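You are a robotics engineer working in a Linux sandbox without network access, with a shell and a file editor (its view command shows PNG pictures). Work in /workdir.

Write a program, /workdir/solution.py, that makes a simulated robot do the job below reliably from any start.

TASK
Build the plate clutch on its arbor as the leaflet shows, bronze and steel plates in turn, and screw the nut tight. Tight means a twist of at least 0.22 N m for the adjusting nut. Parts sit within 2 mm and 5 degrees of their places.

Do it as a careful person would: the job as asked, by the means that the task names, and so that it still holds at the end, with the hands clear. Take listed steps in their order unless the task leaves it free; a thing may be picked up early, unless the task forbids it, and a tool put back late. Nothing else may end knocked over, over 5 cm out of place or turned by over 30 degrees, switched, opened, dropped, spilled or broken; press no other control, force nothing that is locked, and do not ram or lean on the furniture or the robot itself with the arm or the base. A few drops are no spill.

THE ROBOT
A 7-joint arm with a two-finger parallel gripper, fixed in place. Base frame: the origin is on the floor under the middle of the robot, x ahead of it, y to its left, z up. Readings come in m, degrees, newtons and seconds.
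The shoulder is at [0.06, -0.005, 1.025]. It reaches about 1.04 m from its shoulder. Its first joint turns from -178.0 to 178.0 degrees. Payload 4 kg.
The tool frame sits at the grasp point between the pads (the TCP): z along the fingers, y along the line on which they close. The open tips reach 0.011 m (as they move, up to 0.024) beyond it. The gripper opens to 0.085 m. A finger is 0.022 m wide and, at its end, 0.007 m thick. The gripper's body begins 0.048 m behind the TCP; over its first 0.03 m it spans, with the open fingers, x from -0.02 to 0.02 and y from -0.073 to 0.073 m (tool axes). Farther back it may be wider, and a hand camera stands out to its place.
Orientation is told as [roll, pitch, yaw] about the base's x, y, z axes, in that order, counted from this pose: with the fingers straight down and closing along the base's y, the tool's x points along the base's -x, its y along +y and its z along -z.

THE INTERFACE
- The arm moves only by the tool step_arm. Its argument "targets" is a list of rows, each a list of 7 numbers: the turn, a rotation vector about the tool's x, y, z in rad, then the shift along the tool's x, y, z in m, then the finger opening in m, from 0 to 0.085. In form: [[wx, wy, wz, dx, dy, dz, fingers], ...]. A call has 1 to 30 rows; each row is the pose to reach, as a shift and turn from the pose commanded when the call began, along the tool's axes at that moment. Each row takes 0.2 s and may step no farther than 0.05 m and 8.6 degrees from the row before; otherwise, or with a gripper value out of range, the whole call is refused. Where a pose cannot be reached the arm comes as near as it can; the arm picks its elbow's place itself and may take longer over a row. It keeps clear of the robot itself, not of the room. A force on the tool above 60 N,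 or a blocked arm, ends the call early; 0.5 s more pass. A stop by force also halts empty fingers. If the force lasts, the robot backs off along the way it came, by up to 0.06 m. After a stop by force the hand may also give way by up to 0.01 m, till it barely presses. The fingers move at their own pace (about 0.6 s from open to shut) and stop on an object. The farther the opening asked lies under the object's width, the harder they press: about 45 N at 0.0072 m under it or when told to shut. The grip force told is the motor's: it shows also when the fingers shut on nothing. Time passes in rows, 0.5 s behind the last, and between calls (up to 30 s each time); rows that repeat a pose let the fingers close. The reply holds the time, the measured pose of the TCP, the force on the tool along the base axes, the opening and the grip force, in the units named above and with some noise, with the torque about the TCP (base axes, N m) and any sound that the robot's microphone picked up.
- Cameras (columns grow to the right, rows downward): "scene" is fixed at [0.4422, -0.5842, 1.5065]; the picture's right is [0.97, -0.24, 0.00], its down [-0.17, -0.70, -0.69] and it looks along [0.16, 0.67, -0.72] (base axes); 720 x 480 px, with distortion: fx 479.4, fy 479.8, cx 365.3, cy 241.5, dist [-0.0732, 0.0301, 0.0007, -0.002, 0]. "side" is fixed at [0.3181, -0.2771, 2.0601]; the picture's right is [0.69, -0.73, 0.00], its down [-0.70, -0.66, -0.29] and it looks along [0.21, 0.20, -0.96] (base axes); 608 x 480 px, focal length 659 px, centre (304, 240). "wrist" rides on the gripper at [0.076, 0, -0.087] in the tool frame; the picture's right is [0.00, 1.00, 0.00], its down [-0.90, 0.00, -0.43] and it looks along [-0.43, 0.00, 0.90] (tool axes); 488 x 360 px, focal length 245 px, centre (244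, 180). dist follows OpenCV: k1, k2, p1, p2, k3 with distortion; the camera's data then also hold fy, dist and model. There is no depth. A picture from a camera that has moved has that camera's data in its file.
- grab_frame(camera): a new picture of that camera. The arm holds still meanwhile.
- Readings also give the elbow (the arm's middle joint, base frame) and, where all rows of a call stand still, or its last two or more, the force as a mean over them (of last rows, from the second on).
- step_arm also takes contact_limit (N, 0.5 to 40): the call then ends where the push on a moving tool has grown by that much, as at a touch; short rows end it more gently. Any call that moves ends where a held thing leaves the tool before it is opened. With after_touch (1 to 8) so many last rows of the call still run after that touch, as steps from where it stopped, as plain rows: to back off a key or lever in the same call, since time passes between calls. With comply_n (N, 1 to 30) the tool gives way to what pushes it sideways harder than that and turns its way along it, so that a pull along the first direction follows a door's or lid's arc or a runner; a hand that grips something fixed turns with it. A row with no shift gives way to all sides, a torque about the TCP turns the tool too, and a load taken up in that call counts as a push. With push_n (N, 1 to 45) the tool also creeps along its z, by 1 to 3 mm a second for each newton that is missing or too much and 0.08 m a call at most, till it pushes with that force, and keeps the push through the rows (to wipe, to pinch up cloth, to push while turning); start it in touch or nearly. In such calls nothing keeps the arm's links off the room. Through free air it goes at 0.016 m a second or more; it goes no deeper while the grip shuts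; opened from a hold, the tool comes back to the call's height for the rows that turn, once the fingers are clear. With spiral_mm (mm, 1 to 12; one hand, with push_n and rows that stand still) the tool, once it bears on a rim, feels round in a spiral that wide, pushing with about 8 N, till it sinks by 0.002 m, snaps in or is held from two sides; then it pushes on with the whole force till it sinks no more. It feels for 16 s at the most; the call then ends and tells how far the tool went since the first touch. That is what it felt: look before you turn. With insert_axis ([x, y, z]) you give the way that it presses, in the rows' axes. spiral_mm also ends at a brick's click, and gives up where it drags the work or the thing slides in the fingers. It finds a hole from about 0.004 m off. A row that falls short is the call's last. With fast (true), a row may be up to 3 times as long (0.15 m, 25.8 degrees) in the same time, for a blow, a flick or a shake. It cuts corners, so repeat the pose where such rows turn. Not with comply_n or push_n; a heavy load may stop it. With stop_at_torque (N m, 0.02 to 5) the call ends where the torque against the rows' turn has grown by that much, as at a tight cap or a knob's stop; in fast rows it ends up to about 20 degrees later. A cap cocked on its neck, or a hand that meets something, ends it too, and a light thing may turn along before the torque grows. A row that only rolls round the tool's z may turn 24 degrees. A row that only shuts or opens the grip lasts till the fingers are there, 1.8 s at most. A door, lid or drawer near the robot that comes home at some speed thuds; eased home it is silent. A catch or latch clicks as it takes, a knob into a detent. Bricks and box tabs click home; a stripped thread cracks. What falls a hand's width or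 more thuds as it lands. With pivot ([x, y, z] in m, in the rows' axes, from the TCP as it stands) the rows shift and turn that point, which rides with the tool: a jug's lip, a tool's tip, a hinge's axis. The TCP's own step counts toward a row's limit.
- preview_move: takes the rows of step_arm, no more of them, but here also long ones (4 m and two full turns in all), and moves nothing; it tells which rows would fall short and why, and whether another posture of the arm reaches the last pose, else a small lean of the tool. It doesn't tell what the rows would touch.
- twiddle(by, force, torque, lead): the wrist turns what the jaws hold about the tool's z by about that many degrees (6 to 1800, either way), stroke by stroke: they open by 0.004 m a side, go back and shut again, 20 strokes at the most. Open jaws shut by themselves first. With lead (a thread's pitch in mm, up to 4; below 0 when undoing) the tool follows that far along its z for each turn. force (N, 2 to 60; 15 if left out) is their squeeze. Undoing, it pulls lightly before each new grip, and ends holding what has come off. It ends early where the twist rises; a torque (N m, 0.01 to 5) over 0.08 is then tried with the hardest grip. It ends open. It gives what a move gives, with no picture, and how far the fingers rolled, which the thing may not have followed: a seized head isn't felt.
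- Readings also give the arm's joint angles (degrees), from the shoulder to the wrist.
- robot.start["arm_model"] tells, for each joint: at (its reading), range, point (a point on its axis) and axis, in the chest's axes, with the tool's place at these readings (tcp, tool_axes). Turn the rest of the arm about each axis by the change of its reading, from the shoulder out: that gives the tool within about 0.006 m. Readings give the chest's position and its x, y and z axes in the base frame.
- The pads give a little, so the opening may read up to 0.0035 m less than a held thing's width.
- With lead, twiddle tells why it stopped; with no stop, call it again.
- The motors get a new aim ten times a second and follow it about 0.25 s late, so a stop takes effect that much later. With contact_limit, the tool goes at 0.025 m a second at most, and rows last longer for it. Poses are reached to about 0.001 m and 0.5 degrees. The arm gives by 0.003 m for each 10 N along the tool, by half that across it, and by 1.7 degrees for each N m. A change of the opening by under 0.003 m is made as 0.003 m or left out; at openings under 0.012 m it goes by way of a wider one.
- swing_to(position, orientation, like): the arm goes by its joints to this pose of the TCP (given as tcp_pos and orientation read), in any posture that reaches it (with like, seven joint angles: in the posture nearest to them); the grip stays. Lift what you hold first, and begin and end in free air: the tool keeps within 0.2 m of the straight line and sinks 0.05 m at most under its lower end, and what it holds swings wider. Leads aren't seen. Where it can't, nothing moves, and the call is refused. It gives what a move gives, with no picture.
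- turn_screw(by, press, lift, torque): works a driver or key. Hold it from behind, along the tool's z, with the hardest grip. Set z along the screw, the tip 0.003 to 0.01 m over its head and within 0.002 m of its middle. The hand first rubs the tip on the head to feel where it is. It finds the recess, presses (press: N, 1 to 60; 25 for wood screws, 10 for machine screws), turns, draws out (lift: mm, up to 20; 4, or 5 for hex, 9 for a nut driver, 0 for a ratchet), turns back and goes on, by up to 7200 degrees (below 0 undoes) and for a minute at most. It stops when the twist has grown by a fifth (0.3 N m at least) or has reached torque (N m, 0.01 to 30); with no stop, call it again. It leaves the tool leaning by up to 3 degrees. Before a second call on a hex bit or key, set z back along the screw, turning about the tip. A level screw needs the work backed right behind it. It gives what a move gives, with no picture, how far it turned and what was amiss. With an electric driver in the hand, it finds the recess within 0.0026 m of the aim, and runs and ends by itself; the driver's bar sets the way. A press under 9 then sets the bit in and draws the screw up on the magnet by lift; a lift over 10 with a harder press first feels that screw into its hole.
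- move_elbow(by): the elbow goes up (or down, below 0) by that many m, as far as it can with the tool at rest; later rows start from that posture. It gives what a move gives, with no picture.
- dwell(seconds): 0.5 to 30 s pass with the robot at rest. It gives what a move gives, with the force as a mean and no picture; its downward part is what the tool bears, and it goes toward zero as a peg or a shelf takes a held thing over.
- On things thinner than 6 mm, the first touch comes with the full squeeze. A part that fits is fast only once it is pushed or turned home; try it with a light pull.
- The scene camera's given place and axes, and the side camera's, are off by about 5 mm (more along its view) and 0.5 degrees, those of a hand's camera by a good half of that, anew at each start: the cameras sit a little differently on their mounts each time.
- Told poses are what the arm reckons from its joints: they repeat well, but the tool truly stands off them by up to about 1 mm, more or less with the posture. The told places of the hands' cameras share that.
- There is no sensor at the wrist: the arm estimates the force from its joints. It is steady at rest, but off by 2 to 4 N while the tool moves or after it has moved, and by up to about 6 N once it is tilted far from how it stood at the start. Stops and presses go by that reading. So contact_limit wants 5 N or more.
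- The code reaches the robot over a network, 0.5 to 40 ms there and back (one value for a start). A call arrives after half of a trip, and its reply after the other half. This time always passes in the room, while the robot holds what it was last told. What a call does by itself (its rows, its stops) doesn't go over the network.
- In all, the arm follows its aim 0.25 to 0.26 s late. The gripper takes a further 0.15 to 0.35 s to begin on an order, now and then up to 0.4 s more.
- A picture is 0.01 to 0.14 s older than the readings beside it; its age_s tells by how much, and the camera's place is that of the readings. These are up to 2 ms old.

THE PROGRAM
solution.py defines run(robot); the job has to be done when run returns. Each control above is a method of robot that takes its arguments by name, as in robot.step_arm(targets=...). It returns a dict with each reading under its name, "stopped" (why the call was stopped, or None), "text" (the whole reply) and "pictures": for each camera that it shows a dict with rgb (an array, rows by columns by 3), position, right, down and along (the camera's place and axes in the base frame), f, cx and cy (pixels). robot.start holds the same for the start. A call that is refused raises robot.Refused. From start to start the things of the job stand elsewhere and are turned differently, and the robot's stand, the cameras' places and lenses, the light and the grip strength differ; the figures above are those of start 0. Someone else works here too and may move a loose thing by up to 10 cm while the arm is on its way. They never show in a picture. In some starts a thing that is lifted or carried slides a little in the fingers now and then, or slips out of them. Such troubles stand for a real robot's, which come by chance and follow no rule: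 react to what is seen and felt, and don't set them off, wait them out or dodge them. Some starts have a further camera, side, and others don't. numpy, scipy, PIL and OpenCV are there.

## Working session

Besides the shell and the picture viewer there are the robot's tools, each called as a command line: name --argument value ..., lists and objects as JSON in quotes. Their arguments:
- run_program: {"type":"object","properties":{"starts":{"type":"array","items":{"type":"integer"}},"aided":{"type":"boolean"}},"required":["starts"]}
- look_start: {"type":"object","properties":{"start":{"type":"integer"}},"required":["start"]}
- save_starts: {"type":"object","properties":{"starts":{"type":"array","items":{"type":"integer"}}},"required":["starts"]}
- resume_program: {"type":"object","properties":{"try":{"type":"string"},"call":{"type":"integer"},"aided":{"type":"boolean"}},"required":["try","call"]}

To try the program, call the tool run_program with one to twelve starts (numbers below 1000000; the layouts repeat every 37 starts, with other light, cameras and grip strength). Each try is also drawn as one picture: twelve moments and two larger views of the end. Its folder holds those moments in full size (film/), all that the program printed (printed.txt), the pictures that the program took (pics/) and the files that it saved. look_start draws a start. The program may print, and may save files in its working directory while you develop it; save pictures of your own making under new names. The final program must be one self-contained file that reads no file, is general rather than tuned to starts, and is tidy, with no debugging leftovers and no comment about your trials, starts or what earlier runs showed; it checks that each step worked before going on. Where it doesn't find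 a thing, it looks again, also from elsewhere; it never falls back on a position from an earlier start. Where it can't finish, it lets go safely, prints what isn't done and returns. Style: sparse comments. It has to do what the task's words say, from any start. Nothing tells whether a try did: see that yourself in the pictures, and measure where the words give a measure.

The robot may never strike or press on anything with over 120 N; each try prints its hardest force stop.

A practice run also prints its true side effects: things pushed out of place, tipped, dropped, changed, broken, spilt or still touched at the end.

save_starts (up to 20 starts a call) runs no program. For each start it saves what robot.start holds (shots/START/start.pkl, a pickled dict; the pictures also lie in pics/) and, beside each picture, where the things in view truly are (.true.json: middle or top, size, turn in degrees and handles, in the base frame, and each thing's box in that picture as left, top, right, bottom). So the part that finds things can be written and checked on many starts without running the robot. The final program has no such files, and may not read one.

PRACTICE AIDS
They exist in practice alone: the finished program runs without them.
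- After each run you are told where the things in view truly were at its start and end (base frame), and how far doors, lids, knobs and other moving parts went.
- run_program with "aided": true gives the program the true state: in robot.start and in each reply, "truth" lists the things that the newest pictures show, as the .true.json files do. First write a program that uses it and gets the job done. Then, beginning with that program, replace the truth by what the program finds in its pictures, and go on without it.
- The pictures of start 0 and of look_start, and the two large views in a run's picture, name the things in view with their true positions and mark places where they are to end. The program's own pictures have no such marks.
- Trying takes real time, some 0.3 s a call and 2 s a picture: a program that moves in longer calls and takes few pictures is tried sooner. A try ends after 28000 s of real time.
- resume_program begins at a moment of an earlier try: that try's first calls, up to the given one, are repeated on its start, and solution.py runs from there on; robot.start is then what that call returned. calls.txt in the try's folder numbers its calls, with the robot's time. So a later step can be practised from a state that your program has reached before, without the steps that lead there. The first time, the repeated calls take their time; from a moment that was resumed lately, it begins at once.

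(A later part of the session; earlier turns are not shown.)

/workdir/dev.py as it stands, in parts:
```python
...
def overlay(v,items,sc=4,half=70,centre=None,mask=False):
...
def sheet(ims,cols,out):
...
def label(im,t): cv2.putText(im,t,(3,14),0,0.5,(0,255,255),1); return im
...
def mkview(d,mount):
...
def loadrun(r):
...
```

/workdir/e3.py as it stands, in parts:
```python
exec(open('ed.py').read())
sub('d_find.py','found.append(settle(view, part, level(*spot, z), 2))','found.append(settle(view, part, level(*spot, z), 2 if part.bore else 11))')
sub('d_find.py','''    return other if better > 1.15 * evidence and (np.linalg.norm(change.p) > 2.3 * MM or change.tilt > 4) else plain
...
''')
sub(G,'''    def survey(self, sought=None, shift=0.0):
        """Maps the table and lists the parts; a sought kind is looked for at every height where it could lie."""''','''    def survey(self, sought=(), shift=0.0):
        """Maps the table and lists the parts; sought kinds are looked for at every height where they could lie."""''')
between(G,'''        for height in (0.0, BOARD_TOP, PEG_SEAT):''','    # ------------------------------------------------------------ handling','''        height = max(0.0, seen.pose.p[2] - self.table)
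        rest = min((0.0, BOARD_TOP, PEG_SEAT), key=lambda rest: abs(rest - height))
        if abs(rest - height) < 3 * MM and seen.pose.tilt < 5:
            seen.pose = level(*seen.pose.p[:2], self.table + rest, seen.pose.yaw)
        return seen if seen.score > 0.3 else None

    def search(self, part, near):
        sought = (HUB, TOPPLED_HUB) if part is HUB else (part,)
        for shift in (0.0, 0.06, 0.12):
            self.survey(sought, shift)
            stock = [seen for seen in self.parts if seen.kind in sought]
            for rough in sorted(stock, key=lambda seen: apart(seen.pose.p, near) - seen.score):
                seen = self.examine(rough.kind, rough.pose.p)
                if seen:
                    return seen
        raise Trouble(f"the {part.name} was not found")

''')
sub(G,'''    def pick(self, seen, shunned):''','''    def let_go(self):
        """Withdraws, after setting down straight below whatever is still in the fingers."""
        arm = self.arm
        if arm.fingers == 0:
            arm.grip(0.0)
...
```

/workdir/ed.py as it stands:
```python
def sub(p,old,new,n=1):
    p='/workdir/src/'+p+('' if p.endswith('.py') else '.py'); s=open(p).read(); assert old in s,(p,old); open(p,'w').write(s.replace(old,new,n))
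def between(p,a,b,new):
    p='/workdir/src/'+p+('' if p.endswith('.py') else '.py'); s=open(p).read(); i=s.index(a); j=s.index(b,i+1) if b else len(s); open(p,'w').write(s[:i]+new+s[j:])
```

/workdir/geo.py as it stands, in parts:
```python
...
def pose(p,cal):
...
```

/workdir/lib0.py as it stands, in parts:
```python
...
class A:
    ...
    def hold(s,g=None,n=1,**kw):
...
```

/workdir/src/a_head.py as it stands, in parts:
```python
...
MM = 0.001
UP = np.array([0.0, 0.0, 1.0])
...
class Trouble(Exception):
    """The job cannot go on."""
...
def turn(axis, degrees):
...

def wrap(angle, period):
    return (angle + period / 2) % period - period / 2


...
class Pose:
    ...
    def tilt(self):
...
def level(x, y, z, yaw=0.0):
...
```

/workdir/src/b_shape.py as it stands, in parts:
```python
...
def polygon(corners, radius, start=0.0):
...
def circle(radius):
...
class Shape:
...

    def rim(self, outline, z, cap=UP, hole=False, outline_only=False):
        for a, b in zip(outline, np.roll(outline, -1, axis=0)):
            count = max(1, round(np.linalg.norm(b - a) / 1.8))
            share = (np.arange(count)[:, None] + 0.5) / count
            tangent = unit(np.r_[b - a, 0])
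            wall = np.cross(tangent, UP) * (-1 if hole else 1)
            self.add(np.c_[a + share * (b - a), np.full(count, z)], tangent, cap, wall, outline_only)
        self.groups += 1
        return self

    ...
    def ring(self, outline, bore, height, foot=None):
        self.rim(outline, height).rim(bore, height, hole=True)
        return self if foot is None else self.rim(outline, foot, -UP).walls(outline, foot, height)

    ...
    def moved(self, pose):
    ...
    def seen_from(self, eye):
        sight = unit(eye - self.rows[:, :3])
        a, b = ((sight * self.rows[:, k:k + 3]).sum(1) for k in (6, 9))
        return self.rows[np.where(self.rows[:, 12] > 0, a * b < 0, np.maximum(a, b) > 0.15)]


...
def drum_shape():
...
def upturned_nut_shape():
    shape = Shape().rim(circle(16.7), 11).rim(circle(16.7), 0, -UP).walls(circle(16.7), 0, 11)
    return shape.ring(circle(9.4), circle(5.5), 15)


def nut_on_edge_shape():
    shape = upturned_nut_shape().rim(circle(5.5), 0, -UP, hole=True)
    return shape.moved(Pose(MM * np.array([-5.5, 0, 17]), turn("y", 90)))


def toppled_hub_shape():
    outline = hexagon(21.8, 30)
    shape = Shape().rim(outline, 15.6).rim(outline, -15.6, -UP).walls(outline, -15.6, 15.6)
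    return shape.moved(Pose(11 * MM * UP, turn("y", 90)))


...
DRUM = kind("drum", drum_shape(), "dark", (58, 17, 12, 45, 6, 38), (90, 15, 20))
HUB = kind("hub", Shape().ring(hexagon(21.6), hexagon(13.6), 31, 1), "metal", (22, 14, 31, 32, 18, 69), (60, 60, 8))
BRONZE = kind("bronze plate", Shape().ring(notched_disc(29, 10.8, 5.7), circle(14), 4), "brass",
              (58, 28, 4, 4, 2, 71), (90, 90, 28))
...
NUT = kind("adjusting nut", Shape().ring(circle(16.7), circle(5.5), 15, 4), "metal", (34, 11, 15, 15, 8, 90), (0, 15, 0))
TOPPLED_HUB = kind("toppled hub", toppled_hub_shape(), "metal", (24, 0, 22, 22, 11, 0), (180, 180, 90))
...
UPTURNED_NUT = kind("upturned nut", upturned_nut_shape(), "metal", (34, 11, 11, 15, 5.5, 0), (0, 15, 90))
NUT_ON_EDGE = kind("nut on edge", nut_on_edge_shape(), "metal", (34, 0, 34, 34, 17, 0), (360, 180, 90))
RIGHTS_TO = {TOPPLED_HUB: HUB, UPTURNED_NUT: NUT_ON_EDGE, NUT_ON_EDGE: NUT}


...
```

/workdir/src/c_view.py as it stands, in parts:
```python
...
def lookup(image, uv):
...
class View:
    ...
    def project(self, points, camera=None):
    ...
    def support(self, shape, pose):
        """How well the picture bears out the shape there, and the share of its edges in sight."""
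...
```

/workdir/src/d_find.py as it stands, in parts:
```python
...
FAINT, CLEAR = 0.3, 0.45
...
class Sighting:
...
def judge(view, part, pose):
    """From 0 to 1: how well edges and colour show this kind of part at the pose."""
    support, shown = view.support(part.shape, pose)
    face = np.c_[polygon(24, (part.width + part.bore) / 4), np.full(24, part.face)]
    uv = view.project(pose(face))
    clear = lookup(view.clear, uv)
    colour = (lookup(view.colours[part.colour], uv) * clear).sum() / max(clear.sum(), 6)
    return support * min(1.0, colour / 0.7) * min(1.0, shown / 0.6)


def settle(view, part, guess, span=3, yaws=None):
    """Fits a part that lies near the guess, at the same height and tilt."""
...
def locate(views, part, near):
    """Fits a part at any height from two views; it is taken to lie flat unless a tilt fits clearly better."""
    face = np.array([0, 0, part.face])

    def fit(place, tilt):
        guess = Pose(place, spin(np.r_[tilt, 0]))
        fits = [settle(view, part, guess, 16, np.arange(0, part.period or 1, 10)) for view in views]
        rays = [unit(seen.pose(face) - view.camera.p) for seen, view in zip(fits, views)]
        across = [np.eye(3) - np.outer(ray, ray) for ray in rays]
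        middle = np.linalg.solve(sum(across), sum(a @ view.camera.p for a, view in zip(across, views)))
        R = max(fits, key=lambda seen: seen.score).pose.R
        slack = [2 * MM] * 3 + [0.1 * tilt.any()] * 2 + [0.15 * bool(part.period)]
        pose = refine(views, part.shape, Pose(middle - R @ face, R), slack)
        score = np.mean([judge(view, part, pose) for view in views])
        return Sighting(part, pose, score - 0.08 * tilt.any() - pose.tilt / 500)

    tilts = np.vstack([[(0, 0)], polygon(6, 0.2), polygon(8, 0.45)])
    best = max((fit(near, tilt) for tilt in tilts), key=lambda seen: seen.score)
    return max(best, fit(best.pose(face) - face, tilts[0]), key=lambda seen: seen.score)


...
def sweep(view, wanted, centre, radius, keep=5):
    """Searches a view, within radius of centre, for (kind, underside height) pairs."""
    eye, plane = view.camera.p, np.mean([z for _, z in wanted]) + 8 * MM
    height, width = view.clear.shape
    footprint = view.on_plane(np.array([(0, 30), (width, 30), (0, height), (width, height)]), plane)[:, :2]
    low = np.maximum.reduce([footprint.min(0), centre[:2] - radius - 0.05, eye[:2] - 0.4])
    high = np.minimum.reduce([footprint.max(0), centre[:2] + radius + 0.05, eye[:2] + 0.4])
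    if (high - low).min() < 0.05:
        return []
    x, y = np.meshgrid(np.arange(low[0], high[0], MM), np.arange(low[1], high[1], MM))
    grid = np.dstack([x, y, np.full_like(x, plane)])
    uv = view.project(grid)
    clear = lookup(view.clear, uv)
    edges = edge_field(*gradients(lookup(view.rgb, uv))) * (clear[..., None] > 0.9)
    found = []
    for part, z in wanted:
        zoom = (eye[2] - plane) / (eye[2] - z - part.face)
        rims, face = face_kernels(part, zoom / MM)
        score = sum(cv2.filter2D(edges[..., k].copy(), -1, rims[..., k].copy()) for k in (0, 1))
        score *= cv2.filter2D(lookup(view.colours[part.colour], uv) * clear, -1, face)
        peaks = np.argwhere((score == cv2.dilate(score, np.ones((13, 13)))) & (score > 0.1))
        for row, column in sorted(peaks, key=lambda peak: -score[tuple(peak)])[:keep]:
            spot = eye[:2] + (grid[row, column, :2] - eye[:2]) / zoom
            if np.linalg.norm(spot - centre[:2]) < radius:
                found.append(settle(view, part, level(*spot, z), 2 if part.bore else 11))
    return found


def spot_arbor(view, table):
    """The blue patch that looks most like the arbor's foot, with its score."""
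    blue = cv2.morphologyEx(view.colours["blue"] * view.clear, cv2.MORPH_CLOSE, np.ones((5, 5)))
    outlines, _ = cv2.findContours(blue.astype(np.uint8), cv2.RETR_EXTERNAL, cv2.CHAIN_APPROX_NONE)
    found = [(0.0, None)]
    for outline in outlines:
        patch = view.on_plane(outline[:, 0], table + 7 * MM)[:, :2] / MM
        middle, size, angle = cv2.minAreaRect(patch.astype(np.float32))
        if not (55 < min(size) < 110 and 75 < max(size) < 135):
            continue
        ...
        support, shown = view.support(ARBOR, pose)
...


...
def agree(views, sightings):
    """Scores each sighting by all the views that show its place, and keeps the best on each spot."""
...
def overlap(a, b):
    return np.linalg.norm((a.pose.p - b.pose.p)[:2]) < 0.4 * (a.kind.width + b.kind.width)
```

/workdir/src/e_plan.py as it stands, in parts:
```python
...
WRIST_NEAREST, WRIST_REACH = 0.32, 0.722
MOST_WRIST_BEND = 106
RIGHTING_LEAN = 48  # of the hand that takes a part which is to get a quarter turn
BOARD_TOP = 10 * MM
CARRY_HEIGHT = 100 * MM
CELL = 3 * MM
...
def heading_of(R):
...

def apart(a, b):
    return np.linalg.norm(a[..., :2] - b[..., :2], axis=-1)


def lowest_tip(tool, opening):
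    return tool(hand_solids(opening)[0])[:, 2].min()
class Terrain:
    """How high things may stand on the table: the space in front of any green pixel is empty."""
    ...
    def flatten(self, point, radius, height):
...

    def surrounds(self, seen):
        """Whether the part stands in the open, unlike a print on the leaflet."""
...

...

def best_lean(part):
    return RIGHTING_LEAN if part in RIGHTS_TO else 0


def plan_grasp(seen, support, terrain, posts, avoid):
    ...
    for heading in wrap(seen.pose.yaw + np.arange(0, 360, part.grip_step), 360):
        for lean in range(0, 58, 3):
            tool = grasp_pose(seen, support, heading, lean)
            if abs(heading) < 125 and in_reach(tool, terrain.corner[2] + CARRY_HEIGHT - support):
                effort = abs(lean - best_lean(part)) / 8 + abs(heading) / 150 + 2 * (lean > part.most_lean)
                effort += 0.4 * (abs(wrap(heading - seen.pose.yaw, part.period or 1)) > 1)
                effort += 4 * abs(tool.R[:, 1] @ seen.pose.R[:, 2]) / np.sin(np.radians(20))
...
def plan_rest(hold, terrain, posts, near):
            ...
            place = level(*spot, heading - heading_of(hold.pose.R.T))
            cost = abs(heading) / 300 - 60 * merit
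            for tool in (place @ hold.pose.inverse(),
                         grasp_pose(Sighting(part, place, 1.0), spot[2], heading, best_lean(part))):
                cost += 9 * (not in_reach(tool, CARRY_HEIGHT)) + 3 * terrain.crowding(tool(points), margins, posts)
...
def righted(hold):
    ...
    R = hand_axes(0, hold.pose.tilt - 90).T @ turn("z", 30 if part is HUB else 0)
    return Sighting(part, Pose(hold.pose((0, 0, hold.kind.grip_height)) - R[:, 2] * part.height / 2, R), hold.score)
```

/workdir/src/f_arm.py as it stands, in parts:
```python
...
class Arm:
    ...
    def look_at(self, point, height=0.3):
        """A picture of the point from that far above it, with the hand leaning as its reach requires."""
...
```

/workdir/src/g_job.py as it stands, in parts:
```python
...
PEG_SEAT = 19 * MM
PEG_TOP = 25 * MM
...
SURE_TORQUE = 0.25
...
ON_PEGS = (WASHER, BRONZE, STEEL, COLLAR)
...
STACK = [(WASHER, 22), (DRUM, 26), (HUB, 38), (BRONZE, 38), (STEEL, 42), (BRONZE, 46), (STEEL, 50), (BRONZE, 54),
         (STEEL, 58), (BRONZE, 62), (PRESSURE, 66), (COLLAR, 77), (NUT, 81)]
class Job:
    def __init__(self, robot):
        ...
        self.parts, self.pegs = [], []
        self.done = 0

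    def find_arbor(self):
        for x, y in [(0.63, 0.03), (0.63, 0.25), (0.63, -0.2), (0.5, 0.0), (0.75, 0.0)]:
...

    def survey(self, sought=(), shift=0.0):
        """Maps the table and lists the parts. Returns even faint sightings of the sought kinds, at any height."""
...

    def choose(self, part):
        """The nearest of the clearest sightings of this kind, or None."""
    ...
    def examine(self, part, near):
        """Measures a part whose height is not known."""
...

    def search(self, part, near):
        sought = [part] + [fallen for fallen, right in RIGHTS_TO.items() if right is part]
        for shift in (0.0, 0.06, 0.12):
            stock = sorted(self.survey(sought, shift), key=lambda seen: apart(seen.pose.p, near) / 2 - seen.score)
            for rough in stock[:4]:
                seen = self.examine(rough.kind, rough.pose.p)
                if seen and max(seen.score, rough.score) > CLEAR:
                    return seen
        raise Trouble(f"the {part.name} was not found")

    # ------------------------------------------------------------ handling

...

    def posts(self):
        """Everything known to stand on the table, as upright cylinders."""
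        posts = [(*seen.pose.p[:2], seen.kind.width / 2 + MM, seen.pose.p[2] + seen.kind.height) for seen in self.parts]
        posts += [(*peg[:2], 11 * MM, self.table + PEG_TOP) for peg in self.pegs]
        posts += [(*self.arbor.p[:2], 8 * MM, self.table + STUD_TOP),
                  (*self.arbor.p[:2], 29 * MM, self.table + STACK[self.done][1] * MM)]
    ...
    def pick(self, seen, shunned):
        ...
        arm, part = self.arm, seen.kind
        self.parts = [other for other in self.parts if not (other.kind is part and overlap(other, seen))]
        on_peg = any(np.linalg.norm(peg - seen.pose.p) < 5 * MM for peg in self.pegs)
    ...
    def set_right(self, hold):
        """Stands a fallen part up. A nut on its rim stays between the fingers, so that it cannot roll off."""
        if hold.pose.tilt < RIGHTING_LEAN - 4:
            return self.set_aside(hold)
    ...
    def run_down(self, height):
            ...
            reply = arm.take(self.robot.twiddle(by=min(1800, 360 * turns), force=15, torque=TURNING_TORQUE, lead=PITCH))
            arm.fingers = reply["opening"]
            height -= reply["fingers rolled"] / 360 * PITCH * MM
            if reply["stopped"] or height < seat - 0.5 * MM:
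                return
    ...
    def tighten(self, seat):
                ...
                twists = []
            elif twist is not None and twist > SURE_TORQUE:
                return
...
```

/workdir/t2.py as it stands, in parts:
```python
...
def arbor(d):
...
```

View /workdir/v/a.png

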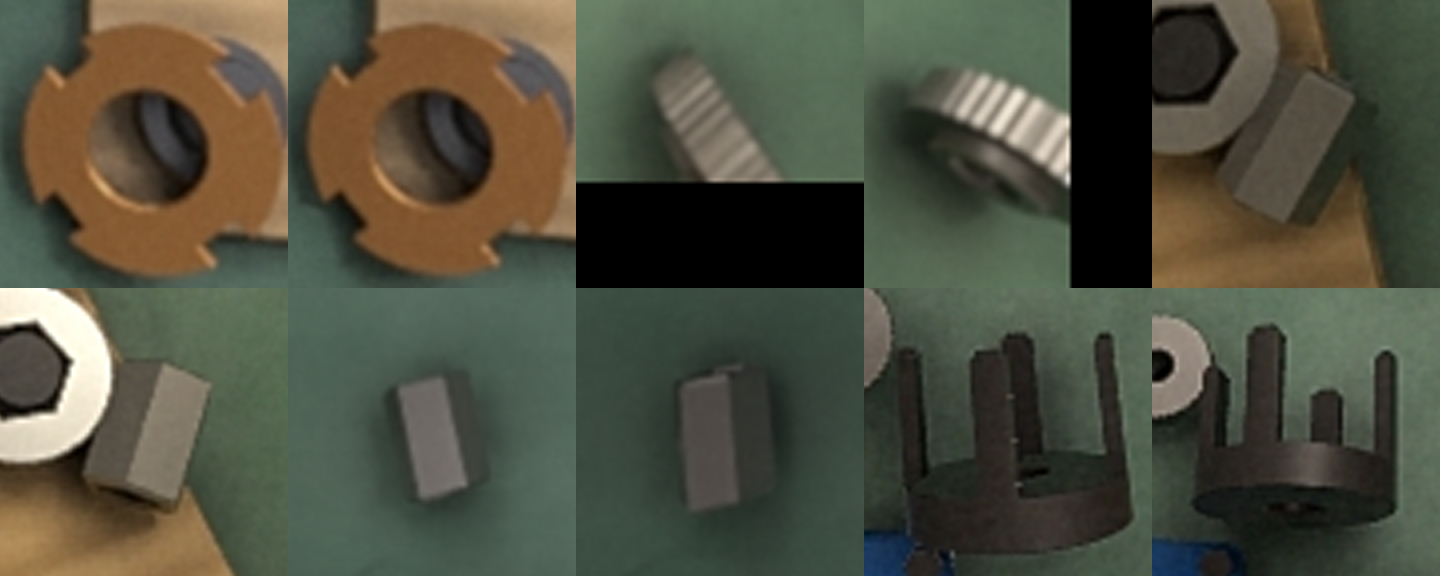

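```bash
cd /workdir; cat > e4.py <<'E'
exec(open('ed.py').read())
sub('b_shape','''        return self.rows[np.where(self.rows[:, 12] > 0, a * b < 0, np.maximum(a, b) > 0.15)]
''','''        shown = np.where(self.rows[:, 12] > 0, a * b < 0, np.maximum(a, b) > 0.15)
        return self.rows[shown] if shown.any() else self.rows
''')
E
python3 e4.py; cat > t25.py <<'E'
exec(open('dev.py').read())
ims=[]
for r,kind,near,i0 in [('047_start65',NUT_ON_EDGE,(.74,-.04,.74),162),('047_start68',TOPPLED_HUB,(.607,-.319,.75),None),('047_start69',TOPPLED_HUB,(.708,-.082,.74),None)]:
    d=loadrun(r); near=np.array(near); A=d['arbor'][0]
    sv=[n for c,n in d['calls'] if c=='survey']; print(r,sv,len(d['pics']))
    i0=i0 or sv[1]-6
    V=[mkview(p,d['mount']) for p in d['pics'][i0:i0+6]]; ALL=[]
    for v in V:
        S=sweep(v,[(kind,A[2]+h) for h in (0,.01,.025)],A,.47); ALL+=S
        s=settle(v,kind,level(*near),4)
        print(' at truth %.2f sup %.2f %.2f'%(s.score,*v.support(kind.shape,s.pose)),[(np.round((s.pose.p-near)*1000).astype(int).tolist(),round(float(s.score),2)) for s in sorted(S,key=lambda s:-s.score)[:3]])
        if s.score>.1 and len(ims)<20: ims.append(overlay(v,[(kind.shape,s.pose)],5,26))
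    print([(np.round((s.pose.p-near)*1000).astype(int).tolist(),round(float(s.score),2)) for s in agree(V,ALL)])
sheet(ims,6,'v/a.png')
E
python3 t25.py
```

```text
047_start65 [12, 19, 34, 50, 60, 79, 95, 112, 124, 140, 150, 168, 178, 184] 188
 at truth 0.39 sup 0.43 0.71 []
 at truth 0.29 sup 0.34 1.00 []
 at truth 0.33 sup 0.42 1.00 []
 at truth 0.35 sup 0.39 1.00 []
 at truth 0.00 sup 0.22 0.05 []
 at truth 0.00 sup 0.00 0.00 []
[]
047_start68 [12, 29, 41, 49] 51
 at truth 0.35 sup 0.35 1.00 [([-221, 268, -10], 0.3), ([-215, 264, 0], 0.3), ([-224, 301, 0], 0.27)]
 at truth 0.53 sup 0.53 1.00 [([-21, -17, -10], 0.32), ([-21, -17, -10], 0.3), ([108, 36, -10], 0.27)]
 at truth 0.41 sup 0.41 1.00 [([248, 115, 15], 0.44), ([-35, -100, -10], 0.37), ([-10, -24, 15], 0.34)]
 at truth 0.41 sup 0.41 1.00 [([231, 191, -10], 0.32), ([109, 45, 0], 0.29), ([228, 191, 0], 0.29)]
 at truth 0.00 sup 0.00 0.00 [([-24, 475, -10], 0.32), ([-19, 472, 0], 0.32), ([235, 329, 0], 0.32)]
 at truth 0.00 sup 0.00 0.00 [([-221, 481, -10], 0.48), ([-207, 478, 15], 0.46), ([-215, 481, 0], 0.46)]
[([-221, 481, -10], 0.48), ([248, 115, 15], 0.44), ([-216, 358, 0], 0.36), ([231, 191, -10], 0.32), ([-8, -29, 0], 0.3)]
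047_start69 [12, 26, 34] 38
 at truth 0.00 sup 0.00 0.00 [([-222, -56, -1], 0.25), ([-221, -53, 9], 0.24), ([-220, -46, 24], 0.19)]
 at truth 0.00 sup 0.02 0.06 [([-222, -67, 9], 0.33), ([-223, -61, -1], 0.32), ([-181, -150, -1], 0.31)]
 at truth 0.74 sup 0.74 1.00 [([-225, -57, -1], 0.41), ([-217, -63, 9], 0.4), ([-97, -155, -1], 0.38)]
 at truth 0.52 sup 0.52 1.00 [([96, -170, -1], 0.38), ([-206, -52, 24], 0.32), ([-210, -53, 9], 0.29)]
 at truth 0.00 sup 0.62 0.53 [([-170, 334, 9], 0.31), ([-176, 336, -1], 0.29), ([-177, 243, -1], 0.29)]
 at truth 0.00 sup 0.00 0.00 [([-181, 329, -1], 0.22), ([-273, 301, -1], 0.17)]
[([-225, -57, -1], 0.35), ([100, -146, 9], 0.34)]
```

View /workdir/v/a.png

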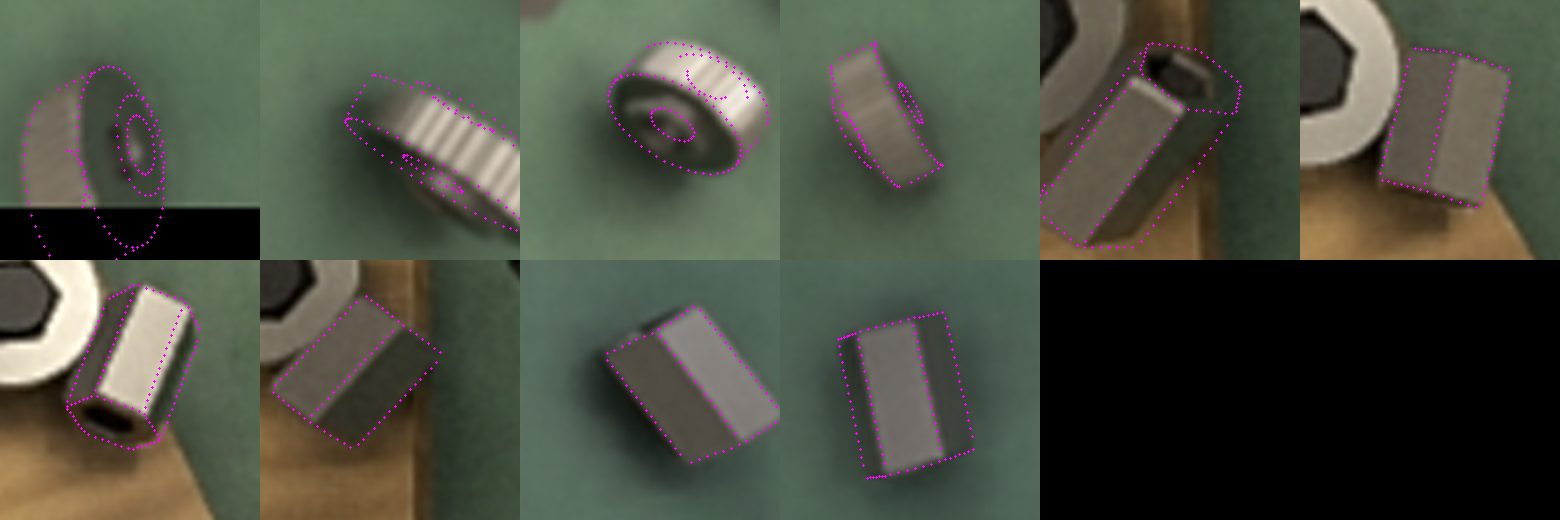

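```bash
cd /workdir; cat > t26.py <<'E'
exec(open('dev.py').read())
ims=[]
CASES=[('047_start65',(.74,-.04,.74),162),('047_start68',(.607,-.319,.75),23),('047_start69',(.708,-.082,.74),20),('047_start73',(.554,-.021,.74),19),('044_start54',(.838,-.208,.74),23),('047_start68',(.607,-.319,.75),35)]
for r,near,i0 in CASES:
    d=loadrun(r); near=np.array(near); A=d['arbor'][0]
    V=[mkview(p,d['mount']) for p in d['pics'][i0:i0+6]]
    T=Terrain(V,A); out=[]
    for h in (.012,.02):
        uv=[v.project(T.cells+h*UP) for v in V]
        cl=sum(lookup(v.clear,u) for v,u in zip(V,uv))
        g=sum(lookup(v.clear*np.maximum(v.colours['metal'],v.colours['dark']),u) for v,u in zip(V,uv))
        out.append(g/np.maximum(cl,.5))
    m=np.dstack([out[0],out[1],T.bare*.4])*255
    m=cv2.resize(m[40:240,40:340].astype(np.uint8),None,fx=1.7,fy=1.7)
    c=((near-T.corner)[:2]/CELL-40)*1.7; cv2.circle(m,(int(c[1]),int(c[0])),20,(0,255,255),1); ims.append(m)
sheet(ims,3,'v/a.png')
E
python3 t26.py
```

```text
(no output)
```

View /workdir/v/a.png

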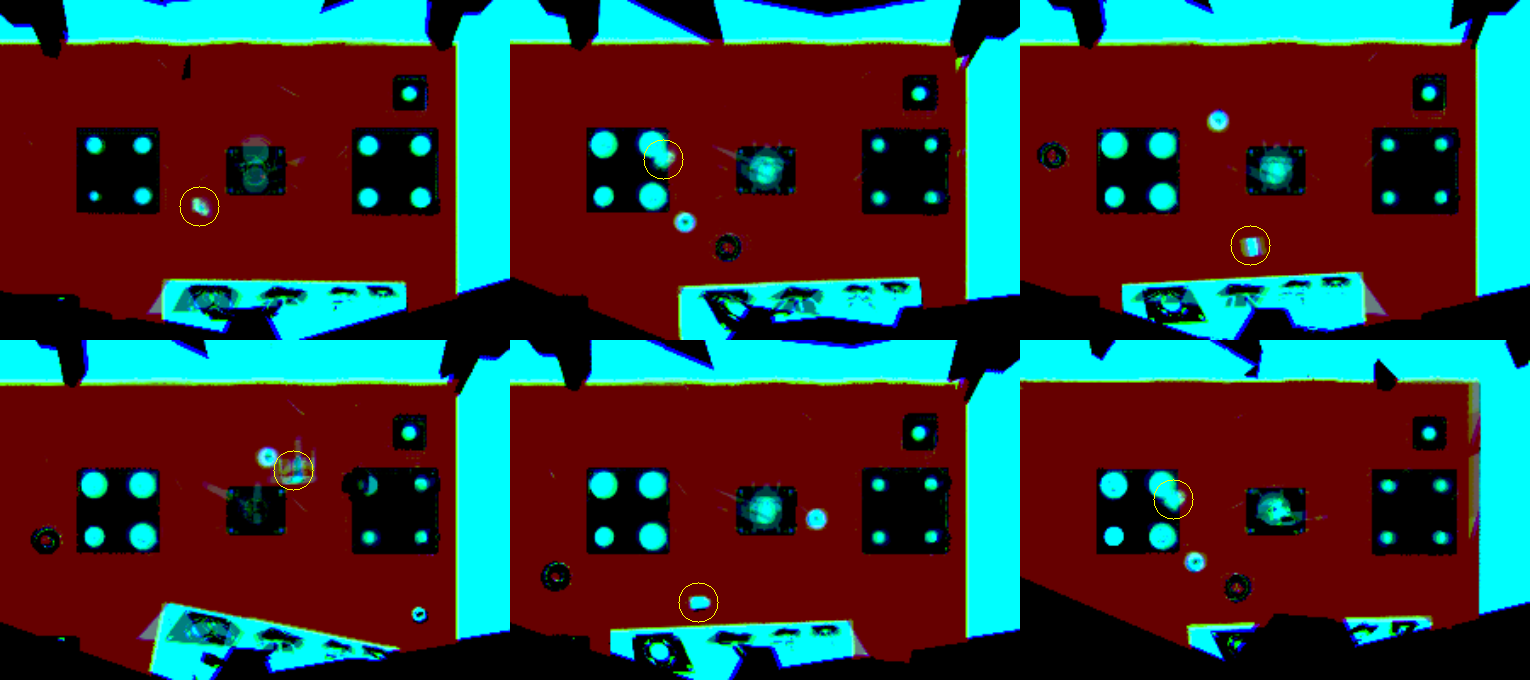

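```bash
cd /workdir; cat > e4.py <<'E'
exec(open('ed.py').read())
# shapes
sub('b_shape','def rim(self, outline, z, cap=UP, hole=False, outline_only=False):','def rim(self, outline, z, cap=UP, inner=False, outline_only=False):')
sub('b_shape','wall = np.cross(tangent, UP) * (-1 if hole else 1)','wall = cap if inner else np.cross(tangent, UP)')
sub('b_shape','.rim(bore, height, hole=True)','.rim(bore, height, inner=True)')
sub('b_shape','return shape.ring(circle(9.4), circle(5.5), 15)','return shape.rim(circle(9.4), 15, inner=True).rim(circle(5.5), 15, inner=True)')
sub('b_shape','0, -UP, hole=True)','0, -UP, inner=True)')
sub('b_shape','def toppled_hub_shape():','''def drum_on_edge_shape(roll):
    shape = drum_shape().rim(circle(9.1), 0, -UP, inner=True)
    return shape.moved(Pose(MM * np.array([6, 0, 29]), turn("y", -90) @ turn("z", roll)))


def toppled_hub_shape():''')
sub('b_shape','''RIGHTS_TO = {TOPPLED_HUB: HUB, UPTURNED_NUT: NUT_ON_EDGE, NUT_ON_EDGE: NUT}
''','''DRUMS_ON_EDGE = [kind("drum on edge", drum_on_edge_shape(roll), "dark", (58, 0, 55, 58, 29, 0), (360, 180, 90))
                 for roll in range(0, 90, 15)]
RIGHTS_TO = {TOPPLED_HUB: HUB, UPTURNED_NUT: NUT_ON_EDGE, NUT_ON_EDGE: NUT, **dict.fromkeys(DRUMS_ON_EDGE, DRUM)}
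''')
# finding
sub('d_find','''    face = np.c_[polygon(24, (part.width + part.bore) / 4), np.full(24, part.face)]
''','''    face = np.c_[polygon(24, (part.width + part.bore) / 4) * (part.bore > 0, 1), np.full(24, part.face)]
''')
sub('d_find','''        score = np.mean([judge(view, part, pose) for view in views])
        return Sighting(part, pose, score - 0.08 * tilt.any() - pose.tilt / 500)
''','''        return Sighting(part, pose, np.mean([judge(view, part, pose) for view in views]))

    def merit(seen):
        return seen.score - 0.08 * (seen.pose.tilt > 0.01) - seen.pose.tilt / 500
''')
sub('d_find','''    best = max((fit(near, tilt) for tilt in tilts), key=lambda seen: seen.score)
    return max(best, fit(best.pose(face) - face, tilts[0]), key=lambda seen: seen.score)
''','''    best = max((fit(near, tilt) for tilt in tilts), key=merit)
    return max(best, fit(best.pose(face) - face, tilts[0]), key=merit)
''')
sub('d_find','level(*spot, z), 2 if part.bore else 11))','level(*spot, z), 2))')
sub('d_find','def spot_arbor(','''def grey_lumps(views, cells, posts):
    """The middles of the grey things of a part's size that stand on the cells, leaving out the known posts."""
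    shown, grey = 0.0, 0.0
    for view in views:
        uv = view.project(cells + 16 * MM * UP)
        shown += lookup(view.clear, uv)
        grey += lookup(view.clear * np.maximum(view.colours["metal"], view.colours["dark"]), uv)
    mask = grey > 0.6 * np.maximum(shown, 0.5)
    for post in posts:
        mask &= apart(cells, post) > post[2] + 2 * MM
    labels, _ = ndimage.label(ndimage.binary_opening(mask))
    return [cells[labels == k].mean(0) for k, size in enumerate(np.bincount(labels.ravel())) if 12 < size < 400]


def fit_lump(views, lump, kinds, heights):
    """What each view that shows the lump makes of it, for each of these kinds and heights."""
    return [settle(view, part, level(*lump[:2], z), 12, np.arange(0, part.period, 10))
            for view in views if lookup(view.clear, view.project(lump[None]))[0] > 0.9
            for part in kinds for z in heights]


def spot_arbor(''')
sub('e_plan','''def apart(a, b):
    return np.linalg.norm(a[..., :2] - b[..., :2], axis=-1)


''','')
sub('a_head','''def wrap(angle, period):''','''def apart(a, b):
    return np.linalg.norm(a[..., :2] - b[..., :2], axis=-1)


def wrap(angle, period):''')
sub('d_find','return np.linalg.norm((a.pose.p - b.pose.p)[:2]) < 0.4','return apart(a.pose.p, b.pose.p) < 0.4')
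# planning
sub('e_plan','''    def surrounds(self, seen):''','''    def leave_out(self, seen):
        self.flatten(seen.pose.p, seen.kind.width / 2 + 0.03, BOARD_TOP)
        self.flatten(seen.pose.p, seen.kind.width / 2 + 3 * MM, 0.0)

    def surrounds(self, seen):''')
sub('e_plan','''def best_lean(part):
    return RIGHTING_LEAN if part in RIGHTS_TO else 0
''','''def wrong_way(part, heading):
    """Whether a grip at this heading, counted from the part's own, would stand a fallen drum on its prongs."""
    return part in DRUMS_ON_EDGE and abs(wrap(heading, 360)) > 90


def best_lean(part, heading=0.0):
    return RIGHTING_LEAN if part in RIGHTS_TO and not wrong_way(part, heading) else 0
''')
sub('e_plan','''        for lean in range(0, 58, 3):
            tool = grasp_pose''','''        turned = heading - seen.pose.yaw
        for lean in range(0, 58, 3):
            tool = grasp_pose''')
sub('e_plan','''abs(lean - best_lean(part)) / 8''','''abs(lean - best_lean(part, turned)) / 8''')
sub('e_plan','''effort += 0.4 * (abs(wrap(heading - seen.pose.yaw, part.period or 1)) > 1)''','''effort += 0.4 * (abs(wrap(turned, part.period or 1)) > 1) + 2 * wrong_way(part, turned)''')
sub('e_plan','''            cost = abs(heading) / 300 - 60 * merit
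''','''            again = place.yaw if part in DRUMS_ON_EDGE else heading
            cost = abs(heading) / 300 - 60 * merit + 9 * (abs(again) > MOST_HEADING)
''')
sub('e_plan','spot[2], heading, best_lean(part))):','spot[2], again, best_lean(part))):')
sub('e_plan','if abs(heading) < 125 and','if abs(heading) < MOST_HEADING and')
sub('e_plan','MOST_WRIST_BEND = 106\n','MOST_WRIST_BEND = 106\nMOST_HEADING = 125\n')
sub('e_plan','R[:, 2] * part.height / 2, R)','R[:, 2] * part.grip_height, R)')
# job
between('g_job','    def survey(','    def choose(','''    def survey(self, sought=None, shift=0.0):
        """Maps the table and lists the parts. Returns even faint sightings of the sought part, however it lies."""
        spots = [(-0.08, 0), (-0.08, -0.27), (0.1, -0.27), (0.1, 0), (0.1, 0.25), (-0.08, 0.25)]
        views = [self.arm.look_at(self.arbor.p + (x - shift, y * (1 + 3 * shift) + shift, 0)) for x, y in spots]
        wanted = [(part, self.table + height) for part in dict(STACK)
                  for height in ((0.0, BOARD_TOP, PEG_SEAT, PEG_TOP) if part is sought else [PEG_SEAT * (part in ON_PEGS)])]
        found = agree(views, [seen for view in views for seen in sweep(view, wanted, self.arbor.p, 0.47 + 2 * shift)])
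        found = [seen for seen in found if apart(seen.pose.p, self.arbor.p) > 0.02]
        self.pegs = self.pegs or [seen.pose.p for seen in found if seen.kind in ON_PEGS and seen.score > 0.5]
        self.terrain = Terrain(views, self.arbor.p)
        for point in self.pegs + [self.arbor.p]:
            self.terrain.flatten(point, 0.075, BOARD_TOP)
        found = [seen for seen in found if self.terrain.surrounds(seen)]
        self.parts = [seen for seen in found if seen.score > CLEAR]
        for seen in self.parts:
            self.terrain.leave_out(seen)
        found = [seen for seen in found if seen.kind is sought]
        fallen = [part for part, right in RIGHTS_TO.items() if right is sought]
        for lump in grey_lumps(views, self.terrain.cells, self.posts(0.6)) if fallen else []:
            if apart(lump, self.arbor.p) < 0.47 + 2 * shift:
                fits = agree(views, fit_lump(views, lump, fallen, (self.table, self.table + BOARD_TOP)))
                found += [seen for seen in fits[:1] if self.terrain.surrounds(seen)]
        return found

''')
between('g_job','    def search(','    # ------------------------------------------------------------ handling','''    def search(self, part, near):
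        for shift, least in [(0.0, CLEAR), (0.06, CLEAR), (0.12, FAINT)]:
            stock = sorted(self.survey(part, shift), key=lambda seen: apart(seen.pose.p, near) / 2 - seen.score)
            for rough in stock[:4]:
                seen = self.examine(rough.kind, rough.pose.p)
                if seen and max(seen.score, rough.score) > least:
                    self.terrain.leave_out(seen)
                    return seen
        raise Trouble(f"the {part.name} was not found")

''')
sub('g_job','''    def posts(self):''','''    def posts(self, least=CLEAR):''')
sub('g_job','''        posts = [(*seen.pose.p[:2], seen.kind.width / 2 + MM, seen.pose.p[2] + seen.kind.height) for seen in self.parts]
''','''        posts = [(*seen.pose.p[:2], seen.kind.width / 2 + MM, seen.pose.p[2] + seen.kind.height)
                 for seen in self.parts if seen.score > least]
''')
sub('g_job','if not (other.kind is part and overlap(other, seen))]','if not overlap(other, seen) or other.score > 0.6 and other.kind is not part]')
sub('g_job','''        if hold.pose.tilt < RIGHTING_LEAN - 4:''','''        if hold.pose.tilt < RIGHTING_LEAN - 4 or wrong_way(hold.kind, heading_of(hold.pose.R.T)):''')
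# nut
sub('g_job','''        self.done = 0
''','''        self.done = 0
        self.torque_reached = False
''')
sub('g_job','''            arm.fingers = reply["opening"]
''','''            arm.fingers = reply["opening"]
            self.torque_reached = "torque asked" in (reply["stopped"] or "")
''')
sub('g_job','''            elif twist is not None and twist > SURE_TORQUE:''','''            elif twist is not None and (twist > SURE_TORQUE or self.torque_reached and len(twists) > 24):''')
E
python3 e4.py; cat > t27.py <<'E'
exec(open('dev.py').read())
import time
ims=[]
CASES=[('047_start65',NUT,12,(.74,-.04,.74),162),('047_start68',HUB,2,(.607,-.319,.75),23),('047_start69',HUB,2,(.708,-.082,.74),20),('047_start73',DRUM,1,(.554,-.021,.74),19),('044_start54',HUB,2,(.838,-.208,.74),23),('047_start63',BRONZE,9,(.682,.141,.74),94)]
for r,part,done,near,i0 in CASES:
    d=loadrun(r); near=np.array(near); A=d['arbor'][0]
    j=Job.__new__(Job); j.table=A[2]; j.arbor=Pose(*d['arbor']); j.pegs=[]; j.done=0
    class AA: pass
    j.arm=AA()
    for i,k,dn in [(6,None,0),(i0,part,done)]:
        V=[mkview(p,d['mount']) for p in d['pics'][i:i+6]]; it=iter(V); j.arm.look_at=lambda p:next(it); j.done=dn
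        t=time.time(); F=j.survey(k)
    print(r,'%.0fs'%(time.time()-t),[(s.kind.name,np.round((s.pose.p-near)*1000).astype(int).tolist(),round(s.pose.yaw),round(float(s.score),2)) for s in F])
    for s in F[-1:]:
        for v in sorted(V,key=lambda v:-judge(v,s.kind,s.pose))[:2]: ims.append(overlay(v,[(s.kind.shape,s.pose)],3,43))
sheet(ims,6,'v/a.png')
E
python3 t27.py
```

```text
047_start65 6s [('adjusting nut', [-106, 389, 10], 0, 0.52), ('adjusting nut', [-13, 387, 19], 0, 0.5), ('nut on edge', [-106, 294, 0], 137, 0.32), ('nut on edge', [-1, 1, 0], -59, 0.48)]
047_start68 6s [('toppled hub', [4, 5, -10], 136, 0.51)]
047_start69 6s [('hub', [-261, 311, 18], 8, 0.37), ('toppled hub', [1, 2, -1], 12, 0.66)]
047_start73 34s [('drum on edge', [16, 2, -1], 2, 0.55)]
044_start54 6s [('toppled hub', [0, 1, 0], 96, 0.42)]
047_start63 5s [('bronze plate', [1, 2, 18], 4, 0.32), ('bronze plate', [-196, 90, -1], 0, 0.32)]
```

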